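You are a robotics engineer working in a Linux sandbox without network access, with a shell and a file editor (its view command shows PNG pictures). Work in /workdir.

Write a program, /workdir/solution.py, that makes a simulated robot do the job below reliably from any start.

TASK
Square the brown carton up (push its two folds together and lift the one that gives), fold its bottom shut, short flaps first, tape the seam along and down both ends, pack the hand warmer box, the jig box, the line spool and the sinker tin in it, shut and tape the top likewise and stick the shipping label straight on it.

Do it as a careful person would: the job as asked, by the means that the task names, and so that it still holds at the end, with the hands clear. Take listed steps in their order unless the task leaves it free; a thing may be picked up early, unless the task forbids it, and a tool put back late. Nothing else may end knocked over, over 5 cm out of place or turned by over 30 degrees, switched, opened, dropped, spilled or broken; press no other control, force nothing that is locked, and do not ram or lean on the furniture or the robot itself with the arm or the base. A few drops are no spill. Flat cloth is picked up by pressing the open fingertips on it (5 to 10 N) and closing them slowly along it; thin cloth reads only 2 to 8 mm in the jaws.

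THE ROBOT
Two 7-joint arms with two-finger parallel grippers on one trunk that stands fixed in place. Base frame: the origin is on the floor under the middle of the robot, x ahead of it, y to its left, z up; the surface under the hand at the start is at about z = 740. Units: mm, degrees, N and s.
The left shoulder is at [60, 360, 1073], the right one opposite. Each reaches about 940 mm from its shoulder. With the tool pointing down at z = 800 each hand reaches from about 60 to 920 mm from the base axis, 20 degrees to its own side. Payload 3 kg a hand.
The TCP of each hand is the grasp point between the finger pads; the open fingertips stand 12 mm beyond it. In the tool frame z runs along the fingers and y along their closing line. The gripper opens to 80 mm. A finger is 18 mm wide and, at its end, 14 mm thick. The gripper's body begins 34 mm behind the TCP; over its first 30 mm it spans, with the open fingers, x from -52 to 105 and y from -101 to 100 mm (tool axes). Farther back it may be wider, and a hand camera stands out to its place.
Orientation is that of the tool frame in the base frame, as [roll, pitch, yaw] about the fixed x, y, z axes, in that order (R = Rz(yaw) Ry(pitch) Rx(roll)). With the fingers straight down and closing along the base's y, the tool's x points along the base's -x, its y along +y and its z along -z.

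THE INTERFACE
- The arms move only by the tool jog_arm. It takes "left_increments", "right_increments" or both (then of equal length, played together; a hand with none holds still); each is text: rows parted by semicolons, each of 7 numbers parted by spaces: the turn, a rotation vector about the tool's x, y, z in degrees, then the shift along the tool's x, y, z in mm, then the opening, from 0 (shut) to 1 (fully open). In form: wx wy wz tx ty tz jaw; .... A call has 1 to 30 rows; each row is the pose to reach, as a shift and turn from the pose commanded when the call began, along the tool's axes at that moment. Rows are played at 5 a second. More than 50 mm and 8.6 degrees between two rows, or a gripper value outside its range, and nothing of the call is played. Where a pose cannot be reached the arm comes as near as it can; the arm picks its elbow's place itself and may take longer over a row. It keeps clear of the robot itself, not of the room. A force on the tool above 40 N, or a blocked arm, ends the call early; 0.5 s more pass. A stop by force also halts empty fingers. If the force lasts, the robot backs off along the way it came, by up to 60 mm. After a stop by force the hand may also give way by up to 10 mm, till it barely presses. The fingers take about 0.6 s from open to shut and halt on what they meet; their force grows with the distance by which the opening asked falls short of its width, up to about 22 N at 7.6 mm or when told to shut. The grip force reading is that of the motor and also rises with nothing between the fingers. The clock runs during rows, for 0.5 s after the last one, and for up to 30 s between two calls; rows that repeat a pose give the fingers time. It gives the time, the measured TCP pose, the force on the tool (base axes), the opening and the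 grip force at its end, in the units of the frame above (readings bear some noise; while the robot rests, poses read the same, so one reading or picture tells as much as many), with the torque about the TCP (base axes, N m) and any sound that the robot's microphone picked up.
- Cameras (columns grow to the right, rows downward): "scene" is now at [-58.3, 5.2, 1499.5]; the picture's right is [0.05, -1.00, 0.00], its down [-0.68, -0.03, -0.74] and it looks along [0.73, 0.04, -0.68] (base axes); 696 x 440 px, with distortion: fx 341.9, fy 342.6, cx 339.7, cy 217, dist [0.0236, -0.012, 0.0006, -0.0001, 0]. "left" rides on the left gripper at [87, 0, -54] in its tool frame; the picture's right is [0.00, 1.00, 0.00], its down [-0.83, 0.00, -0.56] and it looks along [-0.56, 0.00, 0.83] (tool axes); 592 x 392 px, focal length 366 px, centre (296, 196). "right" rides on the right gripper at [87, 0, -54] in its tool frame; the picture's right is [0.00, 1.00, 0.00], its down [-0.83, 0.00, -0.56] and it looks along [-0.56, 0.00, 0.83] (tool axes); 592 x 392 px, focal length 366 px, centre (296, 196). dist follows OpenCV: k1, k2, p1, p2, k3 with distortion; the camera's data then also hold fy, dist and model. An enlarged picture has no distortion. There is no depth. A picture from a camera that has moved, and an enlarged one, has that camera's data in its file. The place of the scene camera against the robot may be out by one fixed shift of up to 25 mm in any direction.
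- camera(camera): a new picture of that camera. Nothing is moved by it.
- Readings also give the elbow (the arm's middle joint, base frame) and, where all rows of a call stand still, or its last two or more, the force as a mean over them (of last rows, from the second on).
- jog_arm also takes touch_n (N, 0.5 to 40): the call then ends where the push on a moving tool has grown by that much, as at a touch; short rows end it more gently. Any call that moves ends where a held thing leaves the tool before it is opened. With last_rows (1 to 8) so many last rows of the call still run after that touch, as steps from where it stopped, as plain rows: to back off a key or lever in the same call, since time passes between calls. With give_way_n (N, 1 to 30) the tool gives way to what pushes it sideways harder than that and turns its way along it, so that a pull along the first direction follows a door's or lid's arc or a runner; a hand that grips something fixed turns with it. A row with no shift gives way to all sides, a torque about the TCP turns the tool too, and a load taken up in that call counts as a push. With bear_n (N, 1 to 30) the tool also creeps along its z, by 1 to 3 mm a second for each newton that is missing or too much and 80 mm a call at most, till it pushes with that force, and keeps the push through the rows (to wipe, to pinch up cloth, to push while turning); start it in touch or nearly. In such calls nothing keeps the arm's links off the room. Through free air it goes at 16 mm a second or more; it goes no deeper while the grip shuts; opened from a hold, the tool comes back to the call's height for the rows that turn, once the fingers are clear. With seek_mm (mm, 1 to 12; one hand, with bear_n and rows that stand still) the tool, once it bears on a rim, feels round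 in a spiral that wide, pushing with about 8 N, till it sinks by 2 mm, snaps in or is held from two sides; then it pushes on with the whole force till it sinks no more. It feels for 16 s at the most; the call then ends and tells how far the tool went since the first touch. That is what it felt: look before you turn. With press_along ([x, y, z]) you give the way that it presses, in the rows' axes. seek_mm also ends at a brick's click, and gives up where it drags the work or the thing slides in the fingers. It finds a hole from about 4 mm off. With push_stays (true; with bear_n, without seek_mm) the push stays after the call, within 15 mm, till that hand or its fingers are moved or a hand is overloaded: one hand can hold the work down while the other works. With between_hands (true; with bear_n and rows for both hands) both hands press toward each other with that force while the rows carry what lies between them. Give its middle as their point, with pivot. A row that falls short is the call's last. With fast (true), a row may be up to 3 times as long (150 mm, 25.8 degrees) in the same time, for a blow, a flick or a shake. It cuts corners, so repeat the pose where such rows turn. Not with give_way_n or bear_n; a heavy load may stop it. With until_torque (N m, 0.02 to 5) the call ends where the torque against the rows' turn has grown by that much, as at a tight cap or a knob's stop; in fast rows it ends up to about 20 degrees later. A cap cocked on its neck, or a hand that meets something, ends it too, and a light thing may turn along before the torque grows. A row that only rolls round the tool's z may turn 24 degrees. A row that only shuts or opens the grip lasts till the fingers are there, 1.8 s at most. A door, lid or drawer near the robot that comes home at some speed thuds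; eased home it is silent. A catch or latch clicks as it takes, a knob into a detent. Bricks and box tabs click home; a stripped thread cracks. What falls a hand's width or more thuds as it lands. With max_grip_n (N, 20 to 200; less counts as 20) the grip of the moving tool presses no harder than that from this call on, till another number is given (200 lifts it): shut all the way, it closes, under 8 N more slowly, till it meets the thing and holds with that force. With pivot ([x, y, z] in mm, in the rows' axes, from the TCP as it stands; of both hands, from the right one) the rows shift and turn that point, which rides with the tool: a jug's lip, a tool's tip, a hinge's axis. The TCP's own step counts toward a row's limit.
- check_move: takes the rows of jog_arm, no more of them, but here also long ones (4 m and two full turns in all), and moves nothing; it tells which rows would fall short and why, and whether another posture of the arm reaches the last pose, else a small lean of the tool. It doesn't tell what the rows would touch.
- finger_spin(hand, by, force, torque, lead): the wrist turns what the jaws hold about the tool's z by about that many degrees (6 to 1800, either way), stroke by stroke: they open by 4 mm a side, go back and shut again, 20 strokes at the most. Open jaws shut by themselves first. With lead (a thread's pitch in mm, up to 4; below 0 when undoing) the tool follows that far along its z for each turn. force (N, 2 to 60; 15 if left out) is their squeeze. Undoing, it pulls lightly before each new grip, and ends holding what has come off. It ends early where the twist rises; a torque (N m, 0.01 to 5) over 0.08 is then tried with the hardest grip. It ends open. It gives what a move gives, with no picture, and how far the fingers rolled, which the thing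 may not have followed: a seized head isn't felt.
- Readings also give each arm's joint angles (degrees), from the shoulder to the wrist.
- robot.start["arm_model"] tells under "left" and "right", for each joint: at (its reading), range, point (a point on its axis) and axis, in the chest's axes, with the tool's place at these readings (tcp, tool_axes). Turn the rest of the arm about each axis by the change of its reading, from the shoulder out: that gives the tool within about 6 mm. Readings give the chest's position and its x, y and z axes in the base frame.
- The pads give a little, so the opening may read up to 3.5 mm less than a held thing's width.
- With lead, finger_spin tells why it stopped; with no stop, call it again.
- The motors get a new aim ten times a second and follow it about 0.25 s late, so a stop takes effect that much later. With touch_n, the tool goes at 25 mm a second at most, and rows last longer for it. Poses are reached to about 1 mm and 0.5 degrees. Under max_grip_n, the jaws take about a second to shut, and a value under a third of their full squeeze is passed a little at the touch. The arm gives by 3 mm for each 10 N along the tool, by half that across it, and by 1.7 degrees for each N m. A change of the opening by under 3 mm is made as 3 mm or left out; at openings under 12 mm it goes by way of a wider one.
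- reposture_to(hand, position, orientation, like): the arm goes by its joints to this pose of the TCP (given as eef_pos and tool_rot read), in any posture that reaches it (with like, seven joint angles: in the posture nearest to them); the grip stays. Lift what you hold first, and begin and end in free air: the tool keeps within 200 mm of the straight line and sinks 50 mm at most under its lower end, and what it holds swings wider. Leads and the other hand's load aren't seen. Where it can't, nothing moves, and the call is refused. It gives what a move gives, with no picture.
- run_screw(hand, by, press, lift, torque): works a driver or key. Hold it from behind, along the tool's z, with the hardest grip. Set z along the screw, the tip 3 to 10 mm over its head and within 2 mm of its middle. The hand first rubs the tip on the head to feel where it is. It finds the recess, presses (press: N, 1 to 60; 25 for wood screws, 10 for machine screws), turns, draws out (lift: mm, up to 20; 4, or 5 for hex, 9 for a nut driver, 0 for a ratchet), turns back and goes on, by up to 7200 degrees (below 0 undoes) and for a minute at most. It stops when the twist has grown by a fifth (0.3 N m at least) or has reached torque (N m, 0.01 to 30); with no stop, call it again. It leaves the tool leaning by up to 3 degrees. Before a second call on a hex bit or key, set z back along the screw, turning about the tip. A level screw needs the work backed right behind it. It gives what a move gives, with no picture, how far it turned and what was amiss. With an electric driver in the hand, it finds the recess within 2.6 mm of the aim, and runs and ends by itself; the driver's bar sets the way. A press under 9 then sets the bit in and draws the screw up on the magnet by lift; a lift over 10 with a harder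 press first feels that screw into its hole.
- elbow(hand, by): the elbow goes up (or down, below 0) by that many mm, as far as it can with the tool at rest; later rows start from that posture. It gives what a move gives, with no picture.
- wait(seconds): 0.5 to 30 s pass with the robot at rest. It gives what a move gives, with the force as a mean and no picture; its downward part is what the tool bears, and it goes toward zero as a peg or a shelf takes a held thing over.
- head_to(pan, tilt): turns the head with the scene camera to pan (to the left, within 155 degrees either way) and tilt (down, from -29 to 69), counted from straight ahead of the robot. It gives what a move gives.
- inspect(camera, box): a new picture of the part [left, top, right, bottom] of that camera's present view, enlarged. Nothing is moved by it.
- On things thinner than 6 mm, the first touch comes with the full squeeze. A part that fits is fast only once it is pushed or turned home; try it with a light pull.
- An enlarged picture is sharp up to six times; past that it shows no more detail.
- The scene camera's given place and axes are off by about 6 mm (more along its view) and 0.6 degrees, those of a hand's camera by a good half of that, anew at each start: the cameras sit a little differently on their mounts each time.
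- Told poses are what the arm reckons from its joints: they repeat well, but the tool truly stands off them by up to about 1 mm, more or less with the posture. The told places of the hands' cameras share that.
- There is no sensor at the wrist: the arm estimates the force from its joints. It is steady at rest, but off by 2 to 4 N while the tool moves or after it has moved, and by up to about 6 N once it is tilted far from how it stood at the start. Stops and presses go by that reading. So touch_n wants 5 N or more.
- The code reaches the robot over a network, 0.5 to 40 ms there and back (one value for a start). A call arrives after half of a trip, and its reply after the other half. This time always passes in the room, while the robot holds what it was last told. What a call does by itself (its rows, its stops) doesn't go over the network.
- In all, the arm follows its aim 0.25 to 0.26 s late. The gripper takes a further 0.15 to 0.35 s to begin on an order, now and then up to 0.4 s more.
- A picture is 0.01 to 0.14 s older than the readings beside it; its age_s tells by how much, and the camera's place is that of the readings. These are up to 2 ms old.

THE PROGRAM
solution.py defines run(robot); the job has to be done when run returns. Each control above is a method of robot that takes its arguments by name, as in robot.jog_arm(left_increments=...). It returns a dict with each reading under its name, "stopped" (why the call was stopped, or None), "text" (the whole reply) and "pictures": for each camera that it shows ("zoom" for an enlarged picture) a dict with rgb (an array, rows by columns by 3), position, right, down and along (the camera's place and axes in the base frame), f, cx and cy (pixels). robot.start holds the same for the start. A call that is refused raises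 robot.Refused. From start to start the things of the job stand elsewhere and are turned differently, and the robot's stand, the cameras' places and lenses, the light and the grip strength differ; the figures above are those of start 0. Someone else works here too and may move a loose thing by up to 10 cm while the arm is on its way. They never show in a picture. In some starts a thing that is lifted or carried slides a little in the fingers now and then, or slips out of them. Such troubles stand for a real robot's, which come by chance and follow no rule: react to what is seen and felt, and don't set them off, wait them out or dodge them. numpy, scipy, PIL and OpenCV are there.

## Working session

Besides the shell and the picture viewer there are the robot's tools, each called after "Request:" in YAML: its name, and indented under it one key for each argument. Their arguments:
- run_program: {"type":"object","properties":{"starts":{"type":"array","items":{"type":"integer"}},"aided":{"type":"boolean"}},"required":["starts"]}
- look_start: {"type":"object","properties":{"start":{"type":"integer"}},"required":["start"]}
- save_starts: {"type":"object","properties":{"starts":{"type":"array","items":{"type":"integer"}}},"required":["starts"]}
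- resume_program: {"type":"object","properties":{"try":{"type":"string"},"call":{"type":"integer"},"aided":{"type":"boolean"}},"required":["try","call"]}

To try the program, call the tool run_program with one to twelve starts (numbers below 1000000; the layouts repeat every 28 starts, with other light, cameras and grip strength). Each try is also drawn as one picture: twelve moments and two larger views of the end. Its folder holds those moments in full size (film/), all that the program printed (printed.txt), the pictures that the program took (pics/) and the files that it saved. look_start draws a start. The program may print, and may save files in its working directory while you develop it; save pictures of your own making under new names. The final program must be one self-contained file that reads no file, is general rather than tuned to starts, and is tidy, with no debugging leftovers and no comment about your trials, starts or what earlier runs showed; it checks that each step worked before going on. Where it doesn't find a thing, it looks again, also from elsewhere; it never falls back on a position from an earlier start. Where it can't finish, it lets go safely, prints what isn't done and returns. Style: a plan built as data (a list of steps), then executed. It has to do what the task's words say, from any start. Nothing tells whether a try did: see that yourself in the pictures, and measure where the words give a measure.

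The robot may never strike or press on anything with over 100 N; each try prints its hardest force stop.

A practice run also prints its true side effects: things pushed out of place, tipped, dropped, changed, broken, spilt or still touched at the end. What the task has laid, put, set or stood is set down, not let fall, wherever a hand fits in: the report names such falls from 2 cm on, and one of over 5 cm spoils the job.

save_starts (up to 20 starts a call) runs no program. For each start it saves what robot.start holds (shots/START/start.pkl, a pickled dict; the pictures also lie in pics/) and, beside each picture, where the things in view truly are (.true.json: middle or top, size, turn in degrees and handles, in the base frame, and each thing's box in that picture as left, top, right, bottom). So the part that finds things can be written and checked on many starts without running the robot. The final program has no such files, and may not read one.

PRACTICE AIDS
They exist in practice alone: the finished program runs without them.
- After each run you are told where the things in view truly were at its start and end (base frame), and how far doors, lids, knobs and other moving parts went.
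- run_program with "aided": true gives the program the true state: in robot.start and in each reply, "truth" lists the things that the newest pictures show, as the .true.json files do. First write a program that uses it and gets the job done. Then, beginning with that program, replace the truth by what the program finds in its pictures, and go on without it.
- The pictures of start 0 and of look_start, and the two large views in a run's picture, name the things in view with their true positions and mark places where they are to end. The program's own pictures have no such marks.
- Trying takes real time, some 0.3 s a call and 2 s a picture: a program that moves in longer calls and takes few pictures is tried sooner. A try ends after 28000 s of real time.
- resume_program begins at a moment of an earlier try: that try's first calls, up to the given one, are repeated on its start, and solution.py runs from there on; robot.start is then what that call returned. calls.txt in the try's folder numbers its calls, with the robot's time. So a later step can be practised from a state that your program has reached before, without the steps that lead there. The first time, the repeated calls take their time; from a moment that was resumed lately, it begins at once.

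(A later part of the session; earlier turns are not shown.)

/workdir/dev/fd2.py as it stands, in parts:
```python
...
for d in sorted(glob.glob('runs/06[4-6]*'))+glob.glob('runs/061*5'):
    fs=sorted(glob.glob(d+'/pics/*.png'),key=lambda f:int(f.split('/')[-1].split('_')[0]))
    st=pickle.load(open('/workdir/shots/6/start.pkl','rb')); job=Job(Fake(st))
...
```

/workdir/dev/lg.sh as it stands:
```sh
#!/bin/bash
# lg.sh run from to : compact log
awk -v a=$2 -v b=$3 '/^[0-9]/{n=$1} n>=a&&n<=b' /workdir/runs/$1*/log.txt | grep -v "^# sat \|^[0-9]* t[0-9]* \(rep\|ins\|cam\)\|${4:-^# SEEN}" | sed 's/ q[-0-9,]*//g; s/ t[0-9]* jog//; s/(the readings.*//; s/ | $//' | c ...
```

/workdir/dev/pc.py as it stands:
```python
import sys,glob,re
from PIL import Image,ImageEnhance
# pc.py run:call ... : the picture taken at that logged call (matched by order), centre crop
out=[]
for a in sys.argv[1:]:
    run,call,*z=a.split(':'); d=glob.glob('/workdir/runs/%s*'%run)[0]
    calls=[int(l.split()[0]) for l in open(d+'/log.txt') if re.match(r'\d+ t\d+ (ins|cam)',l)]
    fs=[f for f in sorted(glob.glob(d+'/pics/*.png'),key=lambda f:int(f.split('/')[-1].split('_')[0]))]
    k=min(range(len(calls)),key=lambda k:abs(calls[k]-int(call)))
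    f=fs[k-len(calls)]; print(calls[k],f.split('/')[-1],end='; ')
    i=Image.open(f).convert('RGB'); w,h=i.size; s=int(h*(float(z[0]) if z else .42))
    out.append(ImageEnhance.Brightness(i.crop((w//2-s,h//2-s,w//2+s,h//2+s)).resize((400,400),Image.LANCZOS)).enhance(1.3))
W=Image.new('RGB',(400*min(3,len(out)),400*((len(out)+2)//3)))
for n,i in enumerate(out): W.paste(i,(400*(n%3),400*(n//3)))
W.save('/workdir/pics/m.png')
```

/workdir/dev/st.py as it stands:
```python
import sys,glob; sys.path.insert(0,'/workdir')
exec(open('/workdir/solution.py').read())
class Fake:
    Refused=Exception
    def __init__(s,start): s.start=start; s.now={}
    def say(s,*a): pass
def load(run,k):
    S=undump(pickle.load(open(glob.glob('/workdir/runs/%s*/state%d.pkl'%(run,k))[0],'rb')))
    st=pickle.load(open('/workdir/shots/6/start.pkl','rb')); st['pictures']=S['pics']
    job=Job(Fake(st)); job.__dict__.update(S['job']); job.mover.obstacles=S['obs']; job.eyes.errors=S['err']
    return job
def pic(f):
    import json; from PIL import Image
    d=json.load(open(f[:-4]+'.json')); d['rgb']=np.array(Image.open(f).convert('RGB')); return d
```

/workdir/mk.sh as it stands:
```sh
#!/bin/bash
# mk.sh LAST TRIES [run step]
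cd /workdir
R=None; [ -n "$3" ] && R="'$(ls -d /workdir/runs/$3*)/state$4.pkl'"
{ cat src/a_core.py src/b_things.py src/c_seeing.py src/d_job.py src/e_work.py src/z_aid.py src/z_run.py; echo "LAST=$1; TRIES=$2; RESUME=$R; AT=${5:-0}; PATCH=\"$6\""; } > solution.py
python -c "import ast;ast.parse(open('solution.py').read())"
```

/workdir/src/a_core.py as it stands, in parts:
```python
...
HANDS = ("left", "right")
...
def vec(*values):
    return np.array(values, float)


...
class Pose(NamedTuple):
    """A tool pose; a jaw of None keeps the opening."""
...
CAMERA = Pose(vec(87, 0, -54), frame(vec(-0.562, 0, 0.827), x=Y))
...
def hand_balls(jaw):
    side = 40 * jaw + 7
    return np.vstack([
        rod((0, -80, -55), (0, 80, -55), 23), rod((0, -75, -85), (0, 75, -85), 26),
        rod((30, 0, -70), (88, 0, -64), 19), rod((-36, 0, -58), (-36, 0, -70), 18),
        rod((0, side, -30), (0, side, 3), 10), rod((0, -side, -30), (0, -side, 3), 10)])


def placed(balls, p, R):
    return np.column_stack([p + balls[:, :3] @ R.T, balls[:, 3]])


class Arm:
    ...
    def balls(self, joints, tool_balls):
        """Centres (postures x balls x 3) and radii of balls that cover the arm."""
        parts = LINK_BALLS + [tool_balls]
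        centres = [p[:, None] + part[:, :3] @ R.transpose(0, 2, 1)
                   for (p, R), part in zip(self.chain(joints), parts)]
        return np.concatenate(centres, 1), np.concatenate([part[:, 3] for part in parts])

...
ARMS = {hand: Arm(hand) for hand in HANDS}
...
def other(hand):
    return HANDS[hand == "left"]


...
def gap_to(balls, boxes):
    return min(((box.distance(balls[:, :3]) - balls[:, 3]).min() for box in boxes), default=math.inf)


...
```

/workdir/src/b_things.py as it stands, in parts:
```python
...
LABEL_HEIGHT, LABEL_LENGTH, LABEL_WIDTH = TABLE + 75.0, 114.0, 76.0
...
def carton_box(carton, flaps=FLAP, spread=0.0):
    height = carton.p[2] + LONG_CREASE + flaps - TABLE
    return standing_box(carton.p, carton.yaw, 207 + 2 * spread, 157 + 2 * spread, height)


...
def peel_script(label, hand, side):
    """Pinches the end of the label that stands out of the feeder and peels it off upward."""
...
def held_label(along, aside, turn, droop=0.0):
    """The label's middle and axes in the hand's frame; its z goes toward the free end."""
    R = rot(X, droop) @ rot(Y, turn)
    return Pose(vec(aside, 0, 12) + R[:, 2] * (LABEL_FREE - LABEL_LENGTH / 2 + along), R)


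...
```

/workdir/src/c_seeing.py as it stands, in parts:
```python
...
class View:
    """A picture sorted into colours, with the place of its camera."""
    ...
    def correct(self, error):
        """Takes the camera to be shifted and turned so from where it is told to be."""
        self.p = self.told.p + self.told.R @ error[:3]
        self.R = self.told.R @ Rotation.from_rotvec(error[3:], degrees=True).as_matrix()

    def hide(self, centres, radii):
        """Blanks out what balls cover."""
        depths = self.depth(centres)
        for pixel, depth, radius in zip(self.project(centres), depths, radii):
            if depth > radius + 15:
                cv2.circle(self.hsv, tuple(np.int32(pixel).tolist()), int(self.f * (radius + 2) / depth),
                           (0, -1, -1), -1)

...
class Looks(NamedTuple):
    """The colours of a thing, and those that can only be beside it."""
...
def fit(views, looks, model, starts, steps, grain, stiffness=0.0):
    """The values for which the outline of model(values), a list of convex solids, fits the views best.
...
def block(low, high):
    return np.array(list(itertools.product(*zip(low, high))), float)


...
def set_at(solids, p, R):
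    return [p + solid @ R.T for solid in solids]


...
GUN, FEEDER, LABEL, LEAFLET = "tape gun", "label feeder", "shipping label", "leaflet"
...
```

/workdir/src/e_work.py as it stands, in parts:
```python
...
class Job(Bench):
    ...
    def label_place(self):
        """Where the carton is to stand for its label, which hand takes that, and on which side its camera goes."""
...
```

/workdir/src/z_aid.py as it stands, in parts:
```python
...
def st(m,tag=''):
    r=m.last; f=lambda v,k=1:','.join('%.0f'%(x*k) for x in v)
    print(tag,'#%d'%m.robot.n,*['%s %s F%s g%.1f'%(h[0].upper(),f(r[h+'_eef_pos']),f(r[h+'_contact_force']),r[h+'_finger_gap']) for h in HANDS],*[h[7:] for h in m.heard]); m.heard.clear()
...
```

Request:
resume_program:
  try: "072_start7"
  call: 500
  aided: true

```text
start 7: the program ran to its end; ended at 1107 s after 126 calls; force stops 0; side effects: hand warmer box was let fall 3 cm into its place; jig box was let fall 3 cm into its place; picture: runs/073_start7/film.png
truly, at the start (base frame, mm): brown carton middle [700.0, -175.0, 742.0], turned -90.0 degrees; hand warmer box middle [740.0, -1.0, 757.0], turned -17.0 degrees; brown carton inside top [655.0, -175.0, 818.0], turned -90.0 degrees; jig box middle [606.0, 30.0, 753.0], turned -114.0 degrees; line spool middle [702.0, 122.0, 752.0], turned -131.0 degrees; sinker tin middle [656.0, 227.0, 754.0], turned 165.0 degrees; shipping label middle [845.0, 104.0, 815.0], turned -96.0 degrees; brown carton back bottom flap middle [611.0, -325.0, 751.0], turned to 0.0 degrees (shut 90.0, open 0.0); brown carton back wall middle [700.0, -325.0, 751.0], turned to 178.0 degrees (shut 90.0, open 0.0); brown carton front bottom flap middle [611.0, -175.0, 742.0], turned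 to 0.0 degrees (shut 90.0, open 0.0); brown carton left bottom flap middle [615.0, -150.0, 748.0], turned to 0.0 degrees (shut 90.0, open 0.0); brown carton left wall middle [700.0, -150.0, 748.0], turned to 2.0 degrees (shut 90.0, open 0.0); brown carton back top flap middle [789.0, -325.0, 751.0], turned to 0.0 degrees (shut 90.0, open 0.0); brown carton front top flap middle [789.0, -175.0, 742.0], turned to 0.0 degrees (shut 90.0, open 0.0); brown carton left top flap middle [785.0, -150.0, 748.0], turned to 0.0 degrees (shut 90.0, open 0.0); label feeder middle [871.0, 102.0, 777.0], turned -96.0 degrees
truly, at the end (base frame, mm): brown carton middle [702.0, -23.0, 792.0], turned -63.0 degrees; jig box middle [652.0, -122.0, 760.0], turned -137.0 degrees; shipping label middle [845.0, 104.0, 815.0], turned -96.0 degrees; brown carton right top flap middle [663.0, -115.0, 839.0], turned to 90.0 degrees (shut 90.0, open 0.0); brown carton right wall middle [681.0, -149.0, 792.0], turned to 89.6 degrees (shut 90.0, open 0.0); brown carton back top flap middle [600.0, -76.0, 843.0], turned to 90.2 degrees (shut 90.0, open 0.0); brown carton front top flap middle [668.0, -41.0, 843.0], turned to 90.3 degrees (shut 90.0, open 0.0); leaflet middle [1044.0, -306.0, 873.0], turned -83.0 degrees; brown carton back wall middle [566.0, -94.0, 792.0], turned to 90.4 degrees (shut 90.0, open 0.0); brown carton left top flap middle [605.0, -2.0, 839.0], turned to 90.0 degrees (shut 90.0, open 0.0); blue tape gun middle [708.0, -600.0, 769.0], turned -4.0 degrees; brown carton left wall middle [588.0, 32.0, 792.0], turned to 89.6 degrees (shut 90.0, open 0.0)
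truly, parts that move: brown carton back bottom flap turns from 90 (shut) to 0 (open) degrees: 0 at the start, 0 to 0 on the way, 0 at the end; brown carton back wall turns from 90 (shut) to 0 (open) degrees: 178 at the start, 90.4 to 178 on the way, 90.4 at the end; brown carton front bottom flap turns from 90 (shut) to 0 (open) degrees: 0 at the start, 0 to 0 on the way, 0 at the end; brown carton left bottom flap turns from 90 (shut) to 0 (open) degrees: 0 at the start, 0 to 0 on the way, 0 at the end; brown carton left wall turns from 90 (shut) to 0 (open) degrees: 2 at the start, 2 to 89.6 on the way, 89.6 at the end; brown carton back top flap turns from 90 (shut) to 0 (open) degrees: 0 at the start, 0 to 90.3 on the way, 90.2 at the end; brown carton front top flap turns from 90 (shut) to 0 (open) degrees: 0 at the start, 0 to 90.3 on the way, 90.3 at the end; brown carton left top flap turns from 90 (shut) to 0 (open) degrees: 0 at the start, 0 to 90 on the way, 90 at the end
rests 2012/0.31/0.14 4941/0.36/0.05 -84/0.30/0.25 12438/0.76/0.00 slip [-0.7  0.4  1. ] -0.2 -1.0 -0.3 -0.2 -0.1 -7.0 -0.3 off -0/48 -0/48 17@500 snap;
```

```bash
cd /workdir && ./mk.sh 99 5
```

```text
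(no output)
```

Request:
run_program:
  starts: [9,10,11,12,13,15]
  aided: true

```text
start 9: the program ran to its end; ended at 1203 s after 732 calls; force stops 1, the hardest at 40 N; side effects: parcel gun on the floor; hand warmer box was let fall 2 cm into its place; jig box was let fall 2 cm into its place; line spool was let fall 3 cm into its place; sinker tin was let fall 2 cm into its place; picture: runs/074_start9/film.png
truly, at the start (base frame, mm): brown carton middle [650.0, -175.0, 742.0], turned -90.0 degrees; hand warmer box middle [673.0, 60.0, 757.0], turned -105.0 degrees; brown carton inside top [605.0, -175.0, 818.0], turned -90.0 degrees; jig box middle [550.0, 235.0, 753.0], turned 85.0 degrees; line spool middle [563.0, 113.0, 752.0], turned 64.0 degrees; sinker tin middle [751.0, 188.0, 754.0], turned -66.0 degrees; shipping label middle [809.0, 31.0, 815.0], turned -112.0 degrees; brown carton back bottom flap middle [561.0, -325.0, 751.0], turned to 0.0 degrees (shut 90.0, open 0.0); brown carton back wall middle [650.0, -325.0, 751.0], turned to 178.0 degrees (shut 90.0, open 0.0); brown carton right bottom flap middle [565.0, -350.0, 744.0], turned to -0.0 degrees (shut 90.0, open 0.0); brown carton front bottom flap middle [561.0, -175.0, 742.0], turned to 0.0 degrees (shut 90.0, open 0.0); brown carton left bottom flap middle [565.0, -150.0, 748.0], turned to 0.0 degrees (shut 90.0, open 0.0); brown carton left wall middle [650.0, -150.0, 748.0], turned to 2.0 degrees (shut 90.0, open 0.0); brown carton back top flap middle [739.0, -325.0, 751.0], turned to 0.0 degrees (shut 90.0, open 0.0); brown carton front top flap middle [739.0, -175.0, 742.0], turned to 0.0 degrees (shut 90.0, open 0.0); brown carton left top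 flap middle [735.0, -150.0, 748.0], turned to 0.0 degrees (shut 90.0, open 0.0)
truly, at the end (base frame, mm): brown carton middle [690.0, -13.0, 792.0], turned -71.0 degrees; sinker tin middle [664.0, -28.0, 759.0], turned -139.0 degrees; shipping label middle [809.0, 31.0, 815.0], turned -112.0 degrees; brown carton back top flap middle [574.0, -55.0, 866.0], turned to 53.0 degrees (shut 90.0, open 0.0); brown carton left top flap middle [596.0, 21.0, 841.0], turned to 87.3 degrees (shut 90.0, open 0.0); brown carton front top flap middle [661.0, -23.0, 866.0], turned to 53.0 degrees (shut 90.0, open 0.0); brown carton right top flap middle [638.0, -99.0, 841.0], turned to 87.3 degrees (shut 90.0, open 0.0); brown carton back wall middle [545.0, -65.0, 792.0], turned to 90.2 degrees (shut 90.0, open 0.0); brown carton left wall middle [583.0, 57.0, 792.0], turned to 89.8 degrees (shut 90.0, open 0.0); brown carton right bottom flap middle [638.0, -99.0, 745.0], turned to 89.7 degrees (shut 90.0, open 0.0)
truly, parts that move: brown carton back bottom flap turns from 90 (shut) to 0 (open) degrees: 0 at the start, -2.9 to 90.3 on the way, 90 at the end; brown carton back wall turns from 90 (shut) to 0 (open) degrees: 178 at the start, 45 to 178 on the way, 90.2 at the end; brown carton right bottom flap turns from 90 (shut) to 0 (open) degrees: -0 at the start, -0 to 140.7 on the way, 89.7 at the end; brown carton front bottom flap turns from 90 (shut) to 0 (open) degrees: 0 at the start, 0 to 90.3 on the way, 90 at the end; brown carton left bottom flap turns from 90 (shut) to 0 (open) degrees: 0 at the start, 0 to 136.9 on the way, 89.7 at the end; brown carton left wall turns from 90 (shut) to 0 (open) degrees: 2 at the start, 2 to 135.1 on the way, 89.8 at the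 end; brown carton back top flap turns from 90 (shut) to 0 (open) degrees: 0 at the start, -87.8 to 90 on the way, 53 at the end; brown carton front top flap turns from 90 (shut) to 0 (open) degrees: 0 at the start, -85.4 to 90 on the way, 53 at the end
0@0; 1@31 [590. -60.] 118; 2@31; 3@107; 4@128; 5@148; slip [-0.6  0.   0.5] 1.5 -0.8 -0.6 -0.3 -0.2 -6.7 -0.2 off -2/48 -2/47 6@161 snap; 7@230; 8@257; 9@278;   TROUBLE #300 bend the long top flaps apart stopped in row 4 (left hand): the force on the tool passed its limit at 40 N 
10@295; 11@343; 12@374; 13@405; 14@433; 15@463; 16@480;   TROUBLE #506 tape the top the poses are out of reach
  TROUBLE #533 tape the top the poses are out of reach
  TROUBLE #560 tape the top stopped in row 4 (right hand): the held thing left the tool; the commanded pose is now the measured one
rests 6366/0.62/0.24 15456/0.87/0.00 9089/0.67/0.21 11517/0.75/0.11 rests 9147/0.69/0.09 13292/0.78/0.00 10918/0.70/0.09 9650/0.71/0.06 rests 10920/0.80/0.05 15569/0.92/0.00 14496/0.83/0.04 12609/0.88/0.04 rests 11529/0.82/0.04 15266/0.92/0.00 15379/0.85/0.04 12670/0.88/0.03 rests 11562/0.76/0.11 14608/0.88/0.01 13716/0.75/0.12 14266/0.90/0.04 rests 11376/0.82/0.04 14883/0.90/0.00 14846/0.82/0.05 12291/0.85/0.03 rests 10339/0.73/0.03 11333/0.71/0.03 12178/0.72/0.09 10371/0.71/0.02 rests 8619/0.67/0.09 12645/0.73/0.00 8752/0.61/0.13 9792/0.69/0.08 rests 2323/0.15/0.00 1680/0.17/0.00 3588/0.18/0.00 1536/0.20/0.01   TROUBLE #696 tape the top the tape gun is nowhere to be seen
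  TROUBLE #732 tape the top the tape gun is nowhere to be seen

start 10: the program ran to its end; ended at 1170 s after 711 calls; force stops 0; side effects: jig box was let fall 2 cm into its place; sinker tin was let fall 2 cm into its place; picture: runs/074_start10/film.png
truly, at the start (base frame, mm): brown carton middle [650.0, -125.0, 742.0], turned -90.0 degrees; hand warmer box middle [586.0, 55.0, 757.0], turned -170.0 degrees; brown carton inside top [605.0, -125.0, 818.0], turned -90.0 degrees; jig box middle [756.0, 296.0, 753.0], turned 80.0 degrees; line spool middle [704.0, 166.0, 752.0], turned 14.0 degrees; sinker tin middle [532.0, 143.0, 754.0], turned 32.0 degrees; shipping label middle [792.0, 116.0, 815.0], turned -82.0 degrees; brown carton back bottom flap middle [561.0, -275.0, 751.0], turned to 0.0 degrees (shut 90.0, open 0.0); brown carton back wall middle [650.0, -275.0, 751.0], turned to 178.0 degrees (shut 90.0, open 0.0); brown carton front bottom flap middle [561.0, -125.0, 742.0], turned to 0.0 degrees (shut 90.0, open 0.0); brown carton left bottom flap middle [565.0, -100.0, 748.0], turned to 0.0 degrees (shut 90.0, open 0.0); brown carton right bottom flap middle [565.0, -300.0, 744.0], turned to -0.0 degrees (shut 90.0, open 0.0); brown carton left wall middle [650.0, -100.0, 748.0], turned to 2.0 degrees (shut 90.0, open 0.0); brown carton back top flap middle [739.0, -275.0, 751.0], turned to 0.0 degrees (shut 90.0, open 0.0); brown carton left top flap middle [735.0, -100.0, 748.0], turned to 0.0 degrees (shut 90.0, open 0.0); brown carton front top flap middle [739.0, -125.0, 742.0], turned to 0.0 degrees (shut 90.0, open 0.0)
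truly, at the end (base frame, mm): brown carton middle [674.0, -51.0, 792.0], turned -71.0 degrees; shipping label middle [631.0, -65.0, 845.0], turned -161.0 degrees
truly, parts that move: brown carton back bottom flap turns from 90 (shut) to 0 (open) degrees: 0 at the start, -2.9 to 90.3 on the way, 90 at the end; brown carton back wall turns from 90 (shut) to 0 (open) degrees: 178 at the start, 45 to 178 on the way, 90.5 at the end; brown carton front bottom flap turns from 90 (shut) to 0 (open) degrees: 0 at the start, 0 to 90.3 on the way, 90 at the end; brown carton left bottom flap turns from 90 (shut) to 0 (open) degrees: 0 at the start, 0 to 140.1 on the way, 89.7 at the end; brown carton right bottom flap turns from 90 (shut) to 0 (open) degrees: -0 at the start, -0 to 140.7 on the way, 89.7 at the end; brown carton left wall turns from 90 (shut) to 0 (open) degrees: 2 at the start, 2 to 135.1 on the way, 89.5 at the end; brown carton back top flap turns from 90 (shut) to 0 (open) degrees: 0 at the start, -87.8 to 90.3 on the way, 90.1 at the end; brown carton left top flap turns from 90 (shut) to 0 (open) degrees: 0 at the start, -80 to 138.6 on the way, 90 at the end
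0@0; 1@32 [590. -60.] 118;   TROUBLE #75 square the carton up a finger came down on something beside the line spool
  TROUBLE #90 square the carton up a finger came down on something beside the line spool
  TROUBLE #103 square the carton up a finger came down on something beside the line spool
  TROUBLE #116 square the carton up a finger came down on something beside the line spool
2@32; 3@180; 4@201; 5@221; slip [-0.4 -0.3 -1.7] 0.1 -0.5 -0.7 -0.6 0.0 -6.8 -0.0 off -2/48 -2/48 6@234 snap; 7@302; 8@329; 9@351; 10@368; 11@382;   TROUBLE #427 pack the jig box stopped in row 4 (left hand): the held thing left the tool; the commanded pose is now the measured one
rests 5358/0.63/0.00 4305/0.72/0.08 2413/0.56/0.14 12@416; 13@481; 14@509; 15@540; 16@557; slip [-1.6  0.3  0.5] 0.0 0.3 -0.7 -0.3 0.0 -5.9 -0.1 off 0/47 -0/48 17@570 snap, rip, snap; label [ 7.4  1.1 -0.7  9.1] 0.66 0.01 stuck (array([0.1, 1.3]), np.float64(0.5)) 18@639; 19@710;

start 11: the program ran to its end; ended at 1148 s after 686 calls; force stops 0; side effects: jig box was let fall 2 cm into its place; sinker tin was let fall 3 cm into its place; picture: runs/074_start11/film.png
truly, at the start (base frame, mm): brown carton middle [700.0, -275.0, 742.0], turned -90.0 degrees; hand warmer box middle [611.0, 73.0, 757.0], turned 1.0 degrees; brown carton inside top [655.0, -275.0, 818.0], turned -90.0 degrees; jig box middle [726.0, -76.0, 753.0], turned 175.0 degrees; line spool middle [584.0, -88.0, 752.0], turned 121.0 degrees; sinker tin middle [700.0, 13.0, 754.0], turned -162.0 degrees; shipping label middle [831.0, 5.0, 815.0], turned -95.0 degrees; brown carton left bottom flap middle [615.0, -250.0, 748.0], turned to 0.0 degrees (shut 90.0, open 0.0); brown carton front bottom flap middle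 [611.0, -275.0, 742.0], turned to 0.0 degrees (shut 90.0, open 0.0); brown carton back bottom flap middle [611.0, -425.0, 751.0], turned to 0.0 degrees (shut 90.0, open 0.0); brown carton right bottom flap middle [615.0, -450.0, 744.0], turned to -0.0 degrees (shut 90.0, open 0.0); brown carton left wall middle [700.0, -250.0, 748.0], turned to 2.0 degrees (shut 90.0, open 0.0); brown carton back wall middle [700.0, -425.0, 751.0], turned to 178.0 degrees (shut 90.0, open 0.0); brown carton left top flap middle [785.0, -250.0, 748.0], turned to 0.0 degrees (shut 90.0, open 0.0); brown carton front top flap middle [789.0, -275.0, 742.0], turned to 0.0 degrees (shut 90.0, open 0.0); brown carton back top flap middle [789.0, -425.0, 751.0], turned to 0.0 degrees (shut 90.0, open 0.0)
truly, at the end (base frame, mm): brown carton middle [699.0, -144.0, 792.0], turned -80.0 degrees; shipping label middle [651.0, -151.0, 845.0], turned -170.0 degrees
truly, parts that move: brown carton left bottom flap turns from 90 (shut) to 0 (open) degrees: 0 at the start, 0 to 144.4 on the way, 89.7 at the end; brown carton front bottom flap turns from 90 (shut) to 0 (open) degrees: 0 at the start, 0 to 90.3 on the way, 90 at the end; brown carton back bottom flap turns from 90 (shut) to 0 (open) degrees: 0 at the start, -2.9 to 90.3 on the way, 90 at the end; brown carton right bottom flap turns from 90 (shut) to 0 (open) degrees: -0 at the start, -0 to 143.3 on the way, 89.7 at the end; brown carton left wall turns from 90 (shut) to 0 (open) degrees: 2 at the start, 2 to 135.1 on the way, 89.6 at the end; brown carton back wall turns from 90 (shut) to 0 (open) degrees: 178 at the start, 45 to 178 on the way, 90.4 at the end; brown carton left top flap turns from 90 (shut) to 0 (open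) degrees: 0 at the start, -79.7 to 138.6 on the way, 89.9 at the end; brown carton front top flap turns from 90 (shut) to 0 (open) degrees: 0 at the start, -85.9 to 90.3 on the way, 90.2 at the end
0@0; 1@32 [630. -60.] 120; 2@32; 3@148; 4@169; 5@189;   TROUBLE #224 tape the bottom there is no free way for the right hand
slip [ 1.2 -0.1 -3.7] -1.1 -0.8 -2.0 -1.6 -1.4 -9.4 -0.3 off 2/48 1/47 6@202 snap; 7@306; 8@333; 9@354; 10@372; 11@386; 12@421; 13@449; 14@478; 15@508; 16@525; slip [ 1.3 -0.2 -3.6] -0.3 -0.6 -1.3 -1.2 -1.0 -9.0 -0.3 off -0/48 0/48 17@538 snap; label [10.4  0.5 -1.2  9.1] 0.55 0.01 stuck (array([-2.4,  1.3]), np.float64(-0.1)) 18@608; 19@679;

start 12: the program ran to its end; ended at 1031 s after 593 calls; force stops 0; side effects: jig box was let fall 2 cm into its place; line spool was let fall 3 cm into its place; sinker tin was let fall 2 cm into its place; picture: runs/074_start12/film.png
truly, at the start (base frame, mm): brown carton middle [700.0, -175.0, 742.0], turned -90.0 degrees; hand warmer box middle [683.0, 18.0, 757.0], turned -171.0 degrees; brown carton inside top [655.0, -175.0, 818.0], turned -90.0 degrees; jig box middle [566.0, -10.0, 753.0], turned -88.0 degrees; line spool middle [615.0, 132.0, 752.0], turned 141.0 degrees; sinker tin middle [811.0, 192.0, 754.0], turned 108.0 degrees; shipping label middle [871.0, 37.0, 815.0], turned -123.0 degrees; brown carton back bottom flap middle [611.0, -325.0, 751.0], turned to 0.0 degrees (shut 90.0, open 0.0); brown carton back wall middle [700.0, -325.0, 751.0], turned to 178.0 degrees (shut 90.0, open 0.0); brown carton front bottom flap middle [611.0, -175.0, 742.0], turned to 0.0 degrees (shut 90.0, open 0.0); brown carton back top flap middle [789.0, -325.0, 751.0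], turned to 0.0 degrees (shut 90.0, open 0.0); brown carton left bottom flap middle [615.0, -150.0, 748.0], turned to 0.0 degrees (shut 90.0, open 0.0); brown carton left wall middle [700.0, -150.0, 748.0], turned to 2.0 degrees (shut 90.0, open 0.0); blue tape gun middle [807.0, -558.0, 769.0], turned 16.0 degrees; brown carton front top flap middle [789.0, -175.0, 742.0], turned to 0.0 degrees (shut 90.0, open 0.0); brown carton left top flap middle [785.0, -150.0, 748.0], turned to 0.0 degrees (shut 90.0, open 0.0)
truly, at the end (base frame, mm): brown carton middle [706.0, -24.0, 792.0], turned -61.0 degrees; shipping label middle [664.0, -47.0, 845.0], turned -152.0 degrees
truly, parts that move: brown carton back bottom flap turns from 90 (shut) to 0 (open) degrees: 0 at the start, -2.9 to 90.3 on the way, 90 at the end; brown carton back wall turns from 90 (shut) to 0 (open) degrees: 178 at the start, 45 to 178 on the way, 90.6 at the end; brown carton front bottom flap turns from 90 (shut) to 0 (open) degrees: 0 at the start, 0 to 90.3 on the way, 90 at the end; brown carton back top flap turns from 90 (shut) to 0 (open) degrees: 0 at the start, -88.2 to 90.3 on the way, 90.1 at the end; brown carton left bottom flap turns from 90 (shut) to 0 (open) degrees: 0 at the start, 0 to 142.2 on the way, 89.7 at the end; brown carton left wall turns from 90 (shut) to 0 (open) degrees: 2 at the start, 2 to 135.1 on the way, 89.4 at the end; brown carton front top flap turns from 90 (shut) to 0 (open) degrees: 0 at the start, -85 to 90.3 on the way, 90.3 at the end; brown carton left top flap turns from 90 (shut) to 0 (open) degrees: 0 at the start, -79.9 to 137.5 on the way, 90 at the end
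0@0; 1@31 [630. -60.] 120; 2@31; 3@124; 4@146; 5@166; slip [-0.   0.2  0.3] -0.3 -1.7 -0.7 -0.7 -0.7 -9.0 -0.3 off 1/47 0/49 6@179 snap; 7@246; 8@273; 9@294; 10@312; 11@328; 12@359; 13@387; 14@417; 15@447; 16@464; slip [-0.4  0.3  0.6] -0.8 -1.4 -1.1 -1.3 -0.6 -9.4 0.3 off 0/48 0/48 17@478 snap; label [10.   1.8 -0.4 -7.7] 0.66 0.05 stuck (array([-1.3,  0.8]), np.float64(-0.2)) 18@546; 19@592;

start 13: the program ran to its end; ended at 1172 s after 693 calls; force stops 1, the hardest at 40 N; side effects: parcel label is still touched; hand warmer box was let fall 2 cm into its place; sinker tin was let fall 2 cm into its place; picture: runs/074_start13/film.png
truly, at the start (base frame, mm): brown carton middle [700.0, -125.0, 742.0], turned -90.0 degrees; hand warmer box middle [728.0, 46.0, 757.0], turned -140.0 degrees; brown carton inside top [655.0, -125.0, 818.0], turned -90.0 degrees; jig box middle [605.0, 95.0, 753.0], turned -9.0 degrees; line spool middle [735.0, 255.0, 752.0], turned 15.0 degrees; sinker tin middle [602.0, 243.0, 754.0], turned 167.0 degrees; shipping label middle [833.0, 136.0, 815.0], turned -96.0 degrees; brown carton back bottom flap middle [611.0, -275.0, 751.0], turned to 0.0 degrees (shut 90.0, open 0.0); brown carton back wall middle [700.0, -275.0, 751.0], turned to 178.0 degrees (shut 90.0, open 0.0); brown carton front bottom flap middle [611.0, -125.0, 742.0], turned to 0.0 degrees (shut 90.0, open 0.0); brown carton left bottom flap middle [615.0, -100.0, 748.0], turned to 0.0 degrees (shut 90.0, open 0.0); brown carton left wall middle [700.0, -100.0, 748.0], turned to 2.0 degrees (shut 90.0, open 0.0); brown carton back top flap middle [789.0, -275.0, 751.0], turned to 0.0 degrees (shut 90.0, open 0.0); brown carton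 front top flap middle [789.0, -125.0, 742.0], turned to 0.0 degrees (shut 90.0, open 0.0); brown carton left top flap middle [785.0, -100.0, 748.0], turned to 0.0 degrees (shut 90.0, open 0.0); blue tape gun middle [731.0, -538.0, 769.0], turned -6.0 degrees
truly, at the end (base frame, mm): brown carton middle [702.0, -22.0, 792.0], turned -62.0 degrees; shipping label middle [833.0, 136.0, 815.0], turned -96.0 degrees; label feeder middle [858.0, 133.0, 777.0], turned -96.0 degrees; brown carton front top flap middle [668.0, -40.0, 843.0], turned to 90.3 degrees (shut 90.0, open 0.0); brown carton left wall middle [587.0, 32.0, 792.0], turned to 89.7 degrees (shut 90.0, open 0.0); brown carton left top flap middle [605.0, -2.0, 839.0], turned to 90.0 degrees (shut 90.0, open 0.0); brown carton right top flap middle [664.0, -114.0, 839.0], turned to 90.0 degrees (shut 90.0, open 0.0); brown carton back top flap middle [600.0, -76.0, 843.0], turned to 90.2 degrees (shut 90.0, open 0.0); brown carton right wall middle [682.0, -148.0, 792.0], turned to 89.7 degrees (shut 90.0, open 0.0); brown carton back wall middle [566.0, -94.0, 792.0], turned to 90.3 degrees (shut 90.0, open 0.0); leaflet middle [1031.0, -180.0, 873.0], turned -97.0 degrees
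truly, parts that move: brown carton back bottom flap turns from 90 (shut) to 0 (open) degrees: 0 at the start, -2.9 to 90.3 on the way, 90 at the end; brown carton back wall turns from 90 (shut) to 0 (open) degrees: 178 at the start, 45 to 178 on the way, 90.3 at the end; brown carton front bottom flap turns from 90 (shut) to 0 (open) degrees: 0 at the start, 0 to 90.3 on the way, 90 at the end; brown carton left bottom flap turns from 90 (shut) to 0 (open) degrees: 0 at the start, 0 to 137.9 on the way, 89.7 at the end; brown carton left wall turns from 90 (shut) to 0 (open) degrees: 2 at the start, 2 to 135.1 on the way, 89.7 at the end; brown carton back top flap turns from 90 (shut) to 0 (open) degrees: 0 at the start, -88.1 to 90.3 on the way, 90.2 at the end; brown carton front top flap turns from 90 (shut) to 0 (open) degrees: 0 at the start, -84.3 to 90.3 on the way, 90.3 at the end; brown carton left top flap turns from 90 (shut) to 0 (open) degrees: 0 at the start, -79.5 to 138.1 on the way, 90 at the end
0@0; 1@31 [630. -60.] 120;   TROUBLE #87 square the carton up stopped in row 5 (left hand): the force on the tool passed its limit at 40 N 
2@31 thud; 3@136; 4@157; 5@177; slip [ 0.6 -0.6 -1.6] 0.2 -0.4 -0.6 -0.3 -0.2 -6.1 -0.0 off 0/47 -2/48 6@190 snap; 7@253; 8@280; 9@301; 10@319; 11@335; 12@365; 13@393;   TROUBLE #432 pack the sinker tin stopped in row 3 (left hand): the held thing left the tool; the commanded pose is now the measured one
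rests 3038/0.70/0.00 2423/0.68/0.01 14@421; 15@487; 16@504;   TROUBLE #528 tape the top stopped in row 4 (right hand): the held thing left the tool; the commanded pose is now the measured one
rests 14979/0.90/0.00 9974/0.69/0.11 9136/0.71/0.16 11246/0.74/0.09 slip [ 0.1 -0.7 -1.1] -0.1 0.2 -0.8 -0.4 0.3 -5.6 -0.1 off 0/48 0/47 17@517 snap, rip, snap;   TROUBLE #619 stick the label on a hand ran into something
  TROUBLE #639 stick the label on a hand ran into something
  TROUBLE #657 stick the label on a hand ran into something
  TROUBLE #675 stick the label on a hand ran into something
  TROUBLE #693 stick the label on a hand ran into something

start 15: the program ran to its end; ended at 1044 s after 629 calls; force stops 0; side effects: parcel label is still touched; hand warmer box was let fall 2 cm into its place; sinker tin was let fall 3 cm into its place; picture: runs/074_start15/film.png
truly, at the start (base frame, mm): brown carton middle [700.0, -125.0, 742.0], turned -90.0 degrees; hand warmer box middle [614.0, 36.0, 757.0], turned -102.0 degrees; brown carton inside top [655.0, -125.0, 818.0], turned -90.0 degrees; jig box middle [608.0, 190.0, 753.0], turned -160.0 degrees; line spool middle [590.0, 301.0, 752.0], turned -114.0 degrees; sinker tin middle [768.0, 291.0, 754.0], turned 5.0 degrees; shipping label middle [840.0, 55.0, 815.0], turned -66.0 degrees; brown carton back bottom flap middle [611.0, -275.0, 751.0], turned to 0.0 degrees (shut 90.0, open 0.0); brown carton right bottom flap middle [615.0, -300.0, 744.0], turned to -0.0 degrees (shut 90.0, open 0.0); brown carton back wall middle [700.0, -275.0, 751.0], turned to 178.0 degrees (shut 90.0, open 0.0); brown carton front bottom flap middle [611.0, -125.0, 742.0], turned to 0.0 degrees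 (shut 90.0, open 0.0); brown carton left bottom flap middle [615.0, -100.0, 748.0], turned to 0.0 degrees (shut 90.0, open 0.0); brown carton left wall middle [700.0, -100.0, 748.0], turned to 2.0 degrees (shut 90.0, open 0.0); brown carton back top flap middle [789.0, -275.0, 751.0], turned to 0.0 degrees (shut 90.0, open 0.0); brown carton front top flap middle [789.0, -125.0, 742.0], turned to 0.0 degrees (shut 90.0, open 0.0); brown carton left top flap middle [785.0, -100.0, 748.0], turned to 0.0 degrees (shut 90.0, open 0.0)
truly, at the end (base frame, mm): brown carton middle [774.0, -139.0, 792.0], turned -60.0 degrees; shipping label middle [443.0, 391.0, 1131.0], turned 10.0 degrees; brown carton right top flap middle [739.0, -232.0, 839.0], turned to 90.0 degrees (shut 90.0, open 0.0); brown carton front top flap middle [741.0, -158.0, 843.0], turned to 90.3 degrees (shut 90.0, open 0.0); brown carton back top flap middle [674.0, -196.0, 843.0], turned to 90.1 degrees (shut 90.0, open 0.0); brown carton right wall middle [758.0, -265.0, 792.0], turned to 89.8 degrees (shut 90.0, open 0.0); brown carton left top flap middle [676.0, -122.0, 839.0], turned to 90.0 degrees (shut 90.0, open 0.0); brown carton back wall middle [641.0, -215.0, 792.0], turned to 90.2 degrees (shut 90.0, open 0.0); brown carton left wall middle [657.0, -89.0, 792.0], turned to 89.8 degrees (shut 90.0, open 0.0); leaflet middle [1105.0, -244.0, 873.0], turned -92.0 degrees; blue tape gun middle [813.0, -514.0, 769.0], turned 18.0 degrees; label feeder middle [865.0, 66.0, 777.0], turned -66.0 degrees
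truly, parts that move: brown carton back bottom flap turns from 90 (shut) to 0 (open) degrees: 0 at the start, -2.9 to 90.3 on the way, 90 at the end; brown carton right bottom flap turns from 90 (shut) to 0 (open) degrees: -0 at the start, -0 to 138.3 on the way, 89.7 at the end; brown carton back wall turns from 90 (shut) to 0 (open) degrees: 178 at the start, 45 to 178 on the way, 90.2 at the end; brown carton front bottom flap turns from 90 (shut) to 0 (open) degrees: 0 at the start, 0 to 90.3 on the way, 90 at the end; brown carton left bottom flap turns from 90 (shut) to 0 (open) degrees: 0 at the start, 0 to 142.6 on the way, 89.7 at the end; brown carton left wall turns from 90 (shut) to 0 (open) degrees: 2 at the start, 2 to 135.1 on the way, 89.8 at the end; brown carton back top flap turns from 90 (shut) to 0 (open) degrees: 0 at the start, -88.2 to 90.3 on the way, 90.1 at the end; brown carton front top flap turns from 90 (shut) to 0 (open) degrees: 0 at the start, -86.1 to 90.3 on the way, 90.3 at the end
0@0; 1@30 [630. -60.] 120; 2@30; 3@107; 4@128; 5@148; slip [ 0.7 -0.3 -1.1] 1.1 -1.5 -0.7 -0.2 -0.3 -7.8 -0.4 off -0/48 -2/48 6@161 snap; 7@228; 8@255; 9@276; 10@294; 11@310; 12@340; 13@368; 14@397; 15@427; 16@444; slip [ 0.9 -0.1 -1.2] 1.0 -2.1 -0.5 -0.5 -0.2 -7.8 0.0 off -1/49 -0/48 17@457 snap; label [ 35.9  -7.2  -2.5 -16.6] 0.57 0.15   TROUBLE #570 stick the label on the label isn't in the fingers
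  TROUBLE #587 stick the label on the poses are out of reach
  TROUBLE #601 stick the label on the poses are out of reach
  TROUBLE #615 stick the label on the poses are out of reach
  TROUBLE #629 stick the label on the poses are out of reach
```

```bash
cd /workdir; dev/lg.sh 074_start13 605 640 "^# fit" | cut -c1-190 | head -14; echo; dev/lg.sh 074_start15 526 590 "^# fit" | cut -c1-150 | tail -22; python dev/pc.py 074_start15:568:0.5 074_start15:569:0.5 074_start15:570:0.5 074_start13:612:0.5
```

```text
#   C 633 -59 117 90 90 90 90 90 err [-0.9 -1.1] -0.8 in=634,-58,748/-62
# STEP 18 stick the label on
610 l4 | L 466,383,1198 F-1,-1,0 g80 R 750,-288,1001 F0,-1,1 g48
# SEEN shipping label [ 1.2 -0.9  0. ] -0.0
614 l4 | L 785,139,980 F-0,0,3 g28 R 751,-288,1001 F-1,-0,1 g48
619 l3 | L 777,140,834 F-2,-1,2 g28 R 751,-288,1001 F-0,-3,1 g48 | stopped in row 3 (left hand): the force on the tool changed by as much as was asked; the commanded pose
# TROUBLE a hand ran into something
620 l9 | L 755,143,985 F-1,-2,-0 g28 R 751,-288,1001 F-1,-1,1 g48
#   C 634 -59 117 90 90 90 90 90 err [-0.7 -0.8] -0.7 in=634,-58,748/-62
# SEEN shipping label [-1.2 -2.7  0. ] 0.4
# SEEN shipping label [ 1.2 -0.9  0. ] -0.0
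630 l4 | L 466,383,1198 F-1,-1,2 g79 R 466,-463,1198 F0,0,0 g48
# SEEN shipping label [ 0.7 -0.6  0. ] -0.0
634 l4 | L 787,141,980 F0,-0,2 g28 R 466,-463,1198 F0,1,1 g48

# MOVED shipping label 848.0 59.0 848.0 -66.0
557 l8 | L 802,39,887 F-1,-0,-0 g0 R 466,-462,1199 F-0,-0,-2 g60
# MOVED shipping label 812.0 42.0 978.0 -66.0
558 l15 | L 775,26,1028 F-1,-1,0 g0 R 466,-462,1199 F-0,0,-2 g60
559 l4 r4 | L 775,27,1027 F-1,-1,1 g0 R 466,-463,1198 F0,-0,-2 g36
# TROUBLE the label isn't in the fingers
# MOVED shipping label 738.0 -172.0 922.0 -150.0
571 l4 | L 724,-143,984 F-0,0,1 g40 R 789,-260,970 F2,-0,-1 g36
# MOVED shipping label 681.0 11.0 872.0 -143.0
# MOVED shipping label 620.0 272.0 993.0 -105.0
# MOVED shipping label 444.0 393.0 1131.0 17.0
# MOVED shipping label 445.0 388.0 1130.0 17.0
# MOVED shipping label 448.0 375.0 1130.0 17.0
# MOVED shipping label 446.0 379.0 1130.0 17.0
#   C 707 -174 120 89 90 90 90 90 err [-0.7  3.6] -0.5 in=707,-177,748/-60
# MOVED shipping label 449.0 373.0 1130.0 15.0
# MOVED shipping label 445.0 383.0 1130.0 16.0
# MOVED shipping label 442.0 393.0 1131.0 15.0
# TROUBLE the poses are out of reach
# MOVED shipping label 445.0 378.0 1130.0 16.0
# MOVED shipping label 446.0 377.0 1130.0 12.0
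# MOVED shipping label 441.0 391.0 1131.0 15.0
568 620_zoom.png; 569 621_zoom.png; 570 622_zoom.png; 613 667_left.png; 
```

View /workdir/pics/m.png

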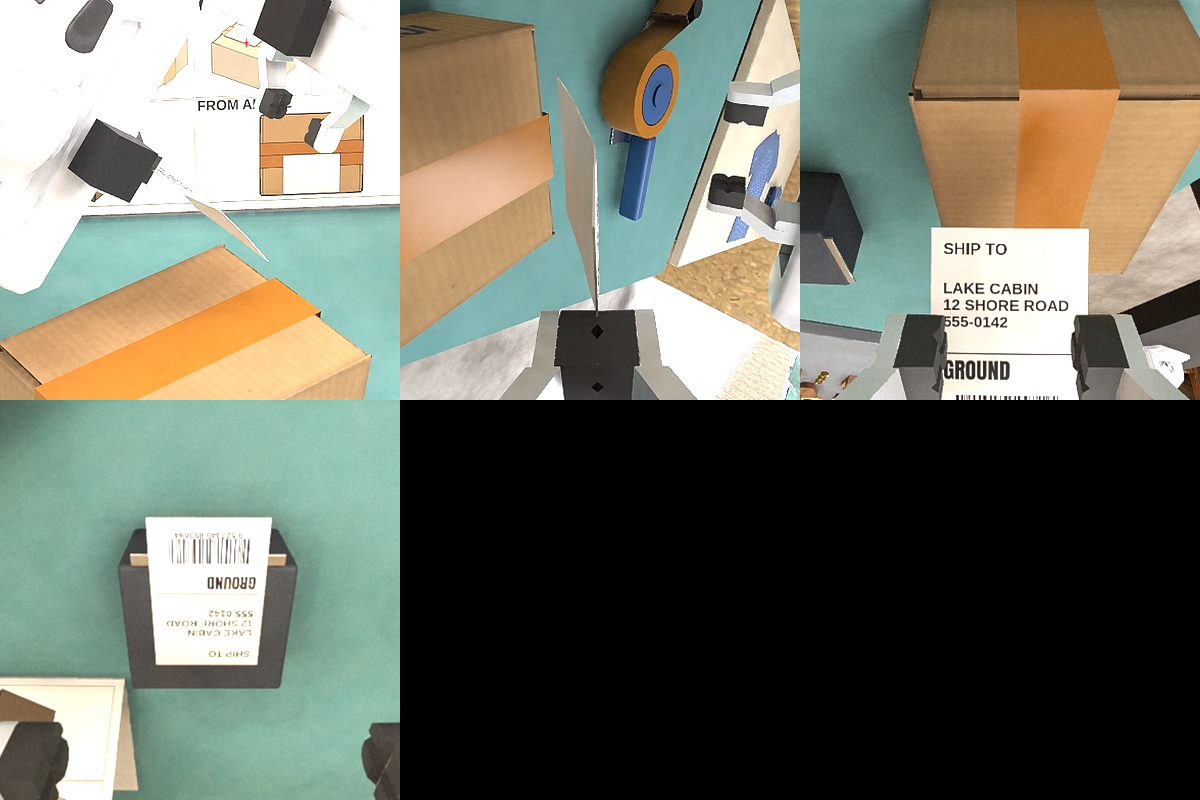

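```bash
cd /workdir && grep "^61[5-9] \|^639 \|^657 " runs/074_start13/log.txt | sed 's/| R.*|/|/; s/R [0-9]*,-[0-9]*,[0-9]* F[-0-9,]* g[0-9]*//' | cut -c1-330; for r in 074_start10 074_start11 074_start12 074_start15 065_start0 065_start1 065_start8 067_start7; do awk '/STEP 18/{f=1} f&&/jog [lr][0-9]+ /&&/g28/{c++; if(c==2){print FILENAME, $0; exit}}' runs/$r/log.txt | sed 's/hardest.*//; s/runs.//; s/.log.txt//' | cut -c1-140; done; cat > /tmp/t3.py <<'EOF'
exec(open('/workdir/dev/st.py').read())
job=load('074_start13',18)
spot,hold=job.label_place(); print(hold,spot is job.carton)
sc=peel_script(job.spots[LABEL],*hold); near=sc[1][hold[0]][-1]; print(near.p)
B=placed(hand_balls(.35),near.p,near.R)
for n,b in (('carton',[carton_box(job.carton,3)]),('feeder',job.mover.obstacles[FEEDER])): print(n,gap_to(B,b))
print(job.spots[FEEDER],job.spots[LABEL])
EOF
OMP_NUM_THREADS=1 python /tmp/t3.py
```

```text
615 t1039 rep l q8,48,8,68,-25,65,-37 d1 | L 811,228,933 F1,-0,1 g28  | 
616 t1041 rep l q-3,46,21,81,-53,51,-83 d1 | L 821,252,912 F-0,1,2 g28  | 
617 t1043 rep l q-14,44,33,93,-82,38,-130 d2 | L 805,215,910 F-0,-0,2 g28  | 
618 t1045 rep l q-25,42,45,105,-110,24,-176 d4 | L 741,145,919 F-0,-0,2 g28  | 
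619 t1049 jog l3 q-17,55,37,93,-118,24,-172 | L 777,140,834 F-2,-1,2 g28  | stopped in row 3 (left hand): the force on the tool changed by as much as was asked; the commanded pose now lies on the row's line, as far along as the tool got
639 t1083 jog l3 q-17,55,37,93,-118,23,-172 | L 776,141,833 F-3,-0,1 g28  | stopped in row 3 (left hand): the force on the tool changed by as much as was asked; the commanded pose now lies on the row's line, as far along as the tool got
657 t1112 jog l3 q-17,55,37,93,-118,23,-172 | L 776,141,834 F-1,0,3 g28  | stopped in row 3 (left hand): the force on the tool changed by as much as was asked; the commanded pose now lies on the row's line, as far along as the tool got
074_start10 668 t1098 jog l3 q-5,48,29,99,-110,33,23 | L 741,109,828 F-0,0,1 g28 R 466,-463,1198 F1,3,1 g60 | 
074_start11 638 t1078 jog l3 q-1,61,36,81,-108,32,5 | L 776,10,827 F-0,-1,2 g28 R 466,-463,1198 F-2,2,1 g60 | 
074_start12 554 t966 jog l3 q48,66,-35,74,104,23,7 | L 827,66,827 F1,-1,2 g28 R 762,-289,1001 F2,0,0 g48 | 
074_start15 555 t963 jog l3 q35,57,-11,76,-58,32,11 | L 793,35,828 F-1,-1,2 g28 R 466,-462,1199 F0,0,-3 g60 | 
065_start1 553 t975 jog l5 q45,56,-22,79,-49,22,4 | L 774,-16,841 F3,-1,-1 g28 R 466,-463,1198 F2,-1,2 g60 | 
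067_start7 539 t948 jog l5 q-16,56,40,91,-115,26,-175 | L 779,111,841 F-1,0,0 g28 R 749,-290,1001 F2,1,1 g48 | 
('left', -1) True
[782.30877013 139.03353264 827.33590045]
carton 44.351962793896405
feeder 15.972245146980391
Spot(p=array([863.12037879, 129.39764069, 777.5       ]), yaw=np.float64(-8.628695640664379)) Spot(p=array([832.66647755, 133.76963806, 815.        ]), yaw=np.float64(-5.967460139421908))
```

```bash
cd /workdir && cat > dev/lab.py <<'EOF'
exec(open('/workdir/dev/st.py').read())
import re
def case(run):
    d=glob.glob('/workdir/runs/%s*'%run)[0]; L=open(d+'/log.txt').read().split('\n')
    calls=[int(l.split()[0]) for l in L if re.match(r'\d+ t\d+ (ins|cam)',l)]
    fs=sorted(glob.glob(d+'/pics/*.png'),key=lambda f:int(f.split('/')[-1].split('_')[0]))
    job=load(run,18); i0=next(i for i,l in enumerate(L) if 'STEP 18' in l)
    i=next(i for i in range(i0,len(L)) if re.search(r'jog [lr]15 ',L[i])); hand='left' if ' l15 ' in L[i] else 'right'
    j=next(j for j in range(i+2,len(L)) if re.search(r' jog ',L[j]) or 'TROUBLE' in L[j]) if 'jog' in L[i+1] or 'jog' in L[i+2] else None
    while not any(' ins ' in l for l in L[i:j]): j=next(k for k in range(j+1,len(L)) if ' jog ' in L[k] or 'TROUBLE' in L[k])
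    q={}
    for l in L[:j]:
        for h,v in re.findall(r'([lr])\d* q([-0-9,]+)',l): q['left' if h=='l' else 'right']=vec(*eval(v))
    ins=[l for l in L[i:j] if ' ins ' in l][-3:]; V={}
    for l in ins:
        cam=re.search(r"'camera': '(\w+)'",l)[1]; v=View(cam,pic(fs[calls.index(int(l.split()[0]))-len(calls)]),job.eyes.frames[cam].tint); v.correct(job.eyes.errors[cam])
        for h in HANDS:
            c,r=ARMS[h].balls(q[h],hand_balls(0 if h==hand else .45)); v.hide(c[0],r)
        V[cam]=v
    R=V[hand].told.R@CAMERA.R.T; P=Pose(V[hand].told.p-R@CAMERA.p,R)
    return job,hand,P,V
sheet=[block((-LABEL_WIDTH/2,0,-LABEL_LENGTH/2),(LABEL_WIDTH/2,0,LABEL_LENGTH/2))]
for run in sys.argv[1:]:
    job,hand,P,V=case(run)
    def model(values):
        held=held_label(*values); return set_at(sheet,P.p+P.R@held.p,P.R@held.R)
    o=[]
    for cams,stiff in ((list(V),1.0),([other(hand)],(3,1,1,10)),([other(hand),hand],(3,1,1,3))):
        f=fit([V[c] for c in cams],Looks(("white",),("table","card","amber","dark")),model,[(0,0,0,0)],(4,3,3,4),0.7,stiff)
        o.append('%s %.2f/%.2f'%(' '.join('%.1f'%x for x in f.values),f.seen,f.wrong))
    print(run,hand,' | '.join(o))
EOF
OMP_NUM_THREADS=1 python dev/lab.py 074_start10 074_start11 074_start12 074_start15 067_start7 065_start0 065_start1 065_start8 2>&1 | tail -12
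```

```text
074_start10 left 6.2 1.1 -0.5 9.2 0.67/0.03 | 6.5 -0.0 0.1 8.5 0.73/0.03 | 6.8 -0.1 0.1 8.3 0.68/0.03
074_start11 left 9.7 2.6 -1.4 8.6 0.54/0.02 | 10.2 0.1 -0.0 7.4 0.58/0.01 | 9.9 -0.0 -0.0 8.3 0.52/0.01
074_start12 left 8.8 3.2 -0.4 -7.6 0.67/0.05 | 9.4 2.3 0.1 -6.7 0.72/0.03 | 8.5 3.4 -0.5 -7.9 0.69/0.03
074_start15 left 34.1 -9.7 -1.2 -16.1 0.56/0.14 | 11.2 -0.5 -0.4 8.4 0.70/0.01 | 12.3 -1.2 -0.2 5.9 0.66/0.01
067_start7 left 6.0 -0.3 -0.1 -8.5 0.67/0.03 | 6.0 -0.2 -0.1 -8.9 0.74/0.02 | 5.7 1.5 -1.2 -9.8 0.68/0.02
065_start0 left 8.8 4.3 -1.7 8.3 0.61/0.02 | 9.3 1.5 -0.0 6.8 0.68/0.02 | 8.9 1.6 -0.1 7.7 0.61/0.01
065_start1 left 7.7 0.7 -0.6 7.7 0.64/0.02 | 7.8 -0.3 -0.1 7.8 0.69/0.00 | 7.3 -0.2 -0.2 8.5 0.65/0.00
065_start8 left 1.4 -2.0 1.4 -7.8 0.64/0.02 | 2.2 -0.2 0.4 -6.1 0.69/0.01 | 2.1 -0.4 0.4 -6.4 0.67/0.02
```

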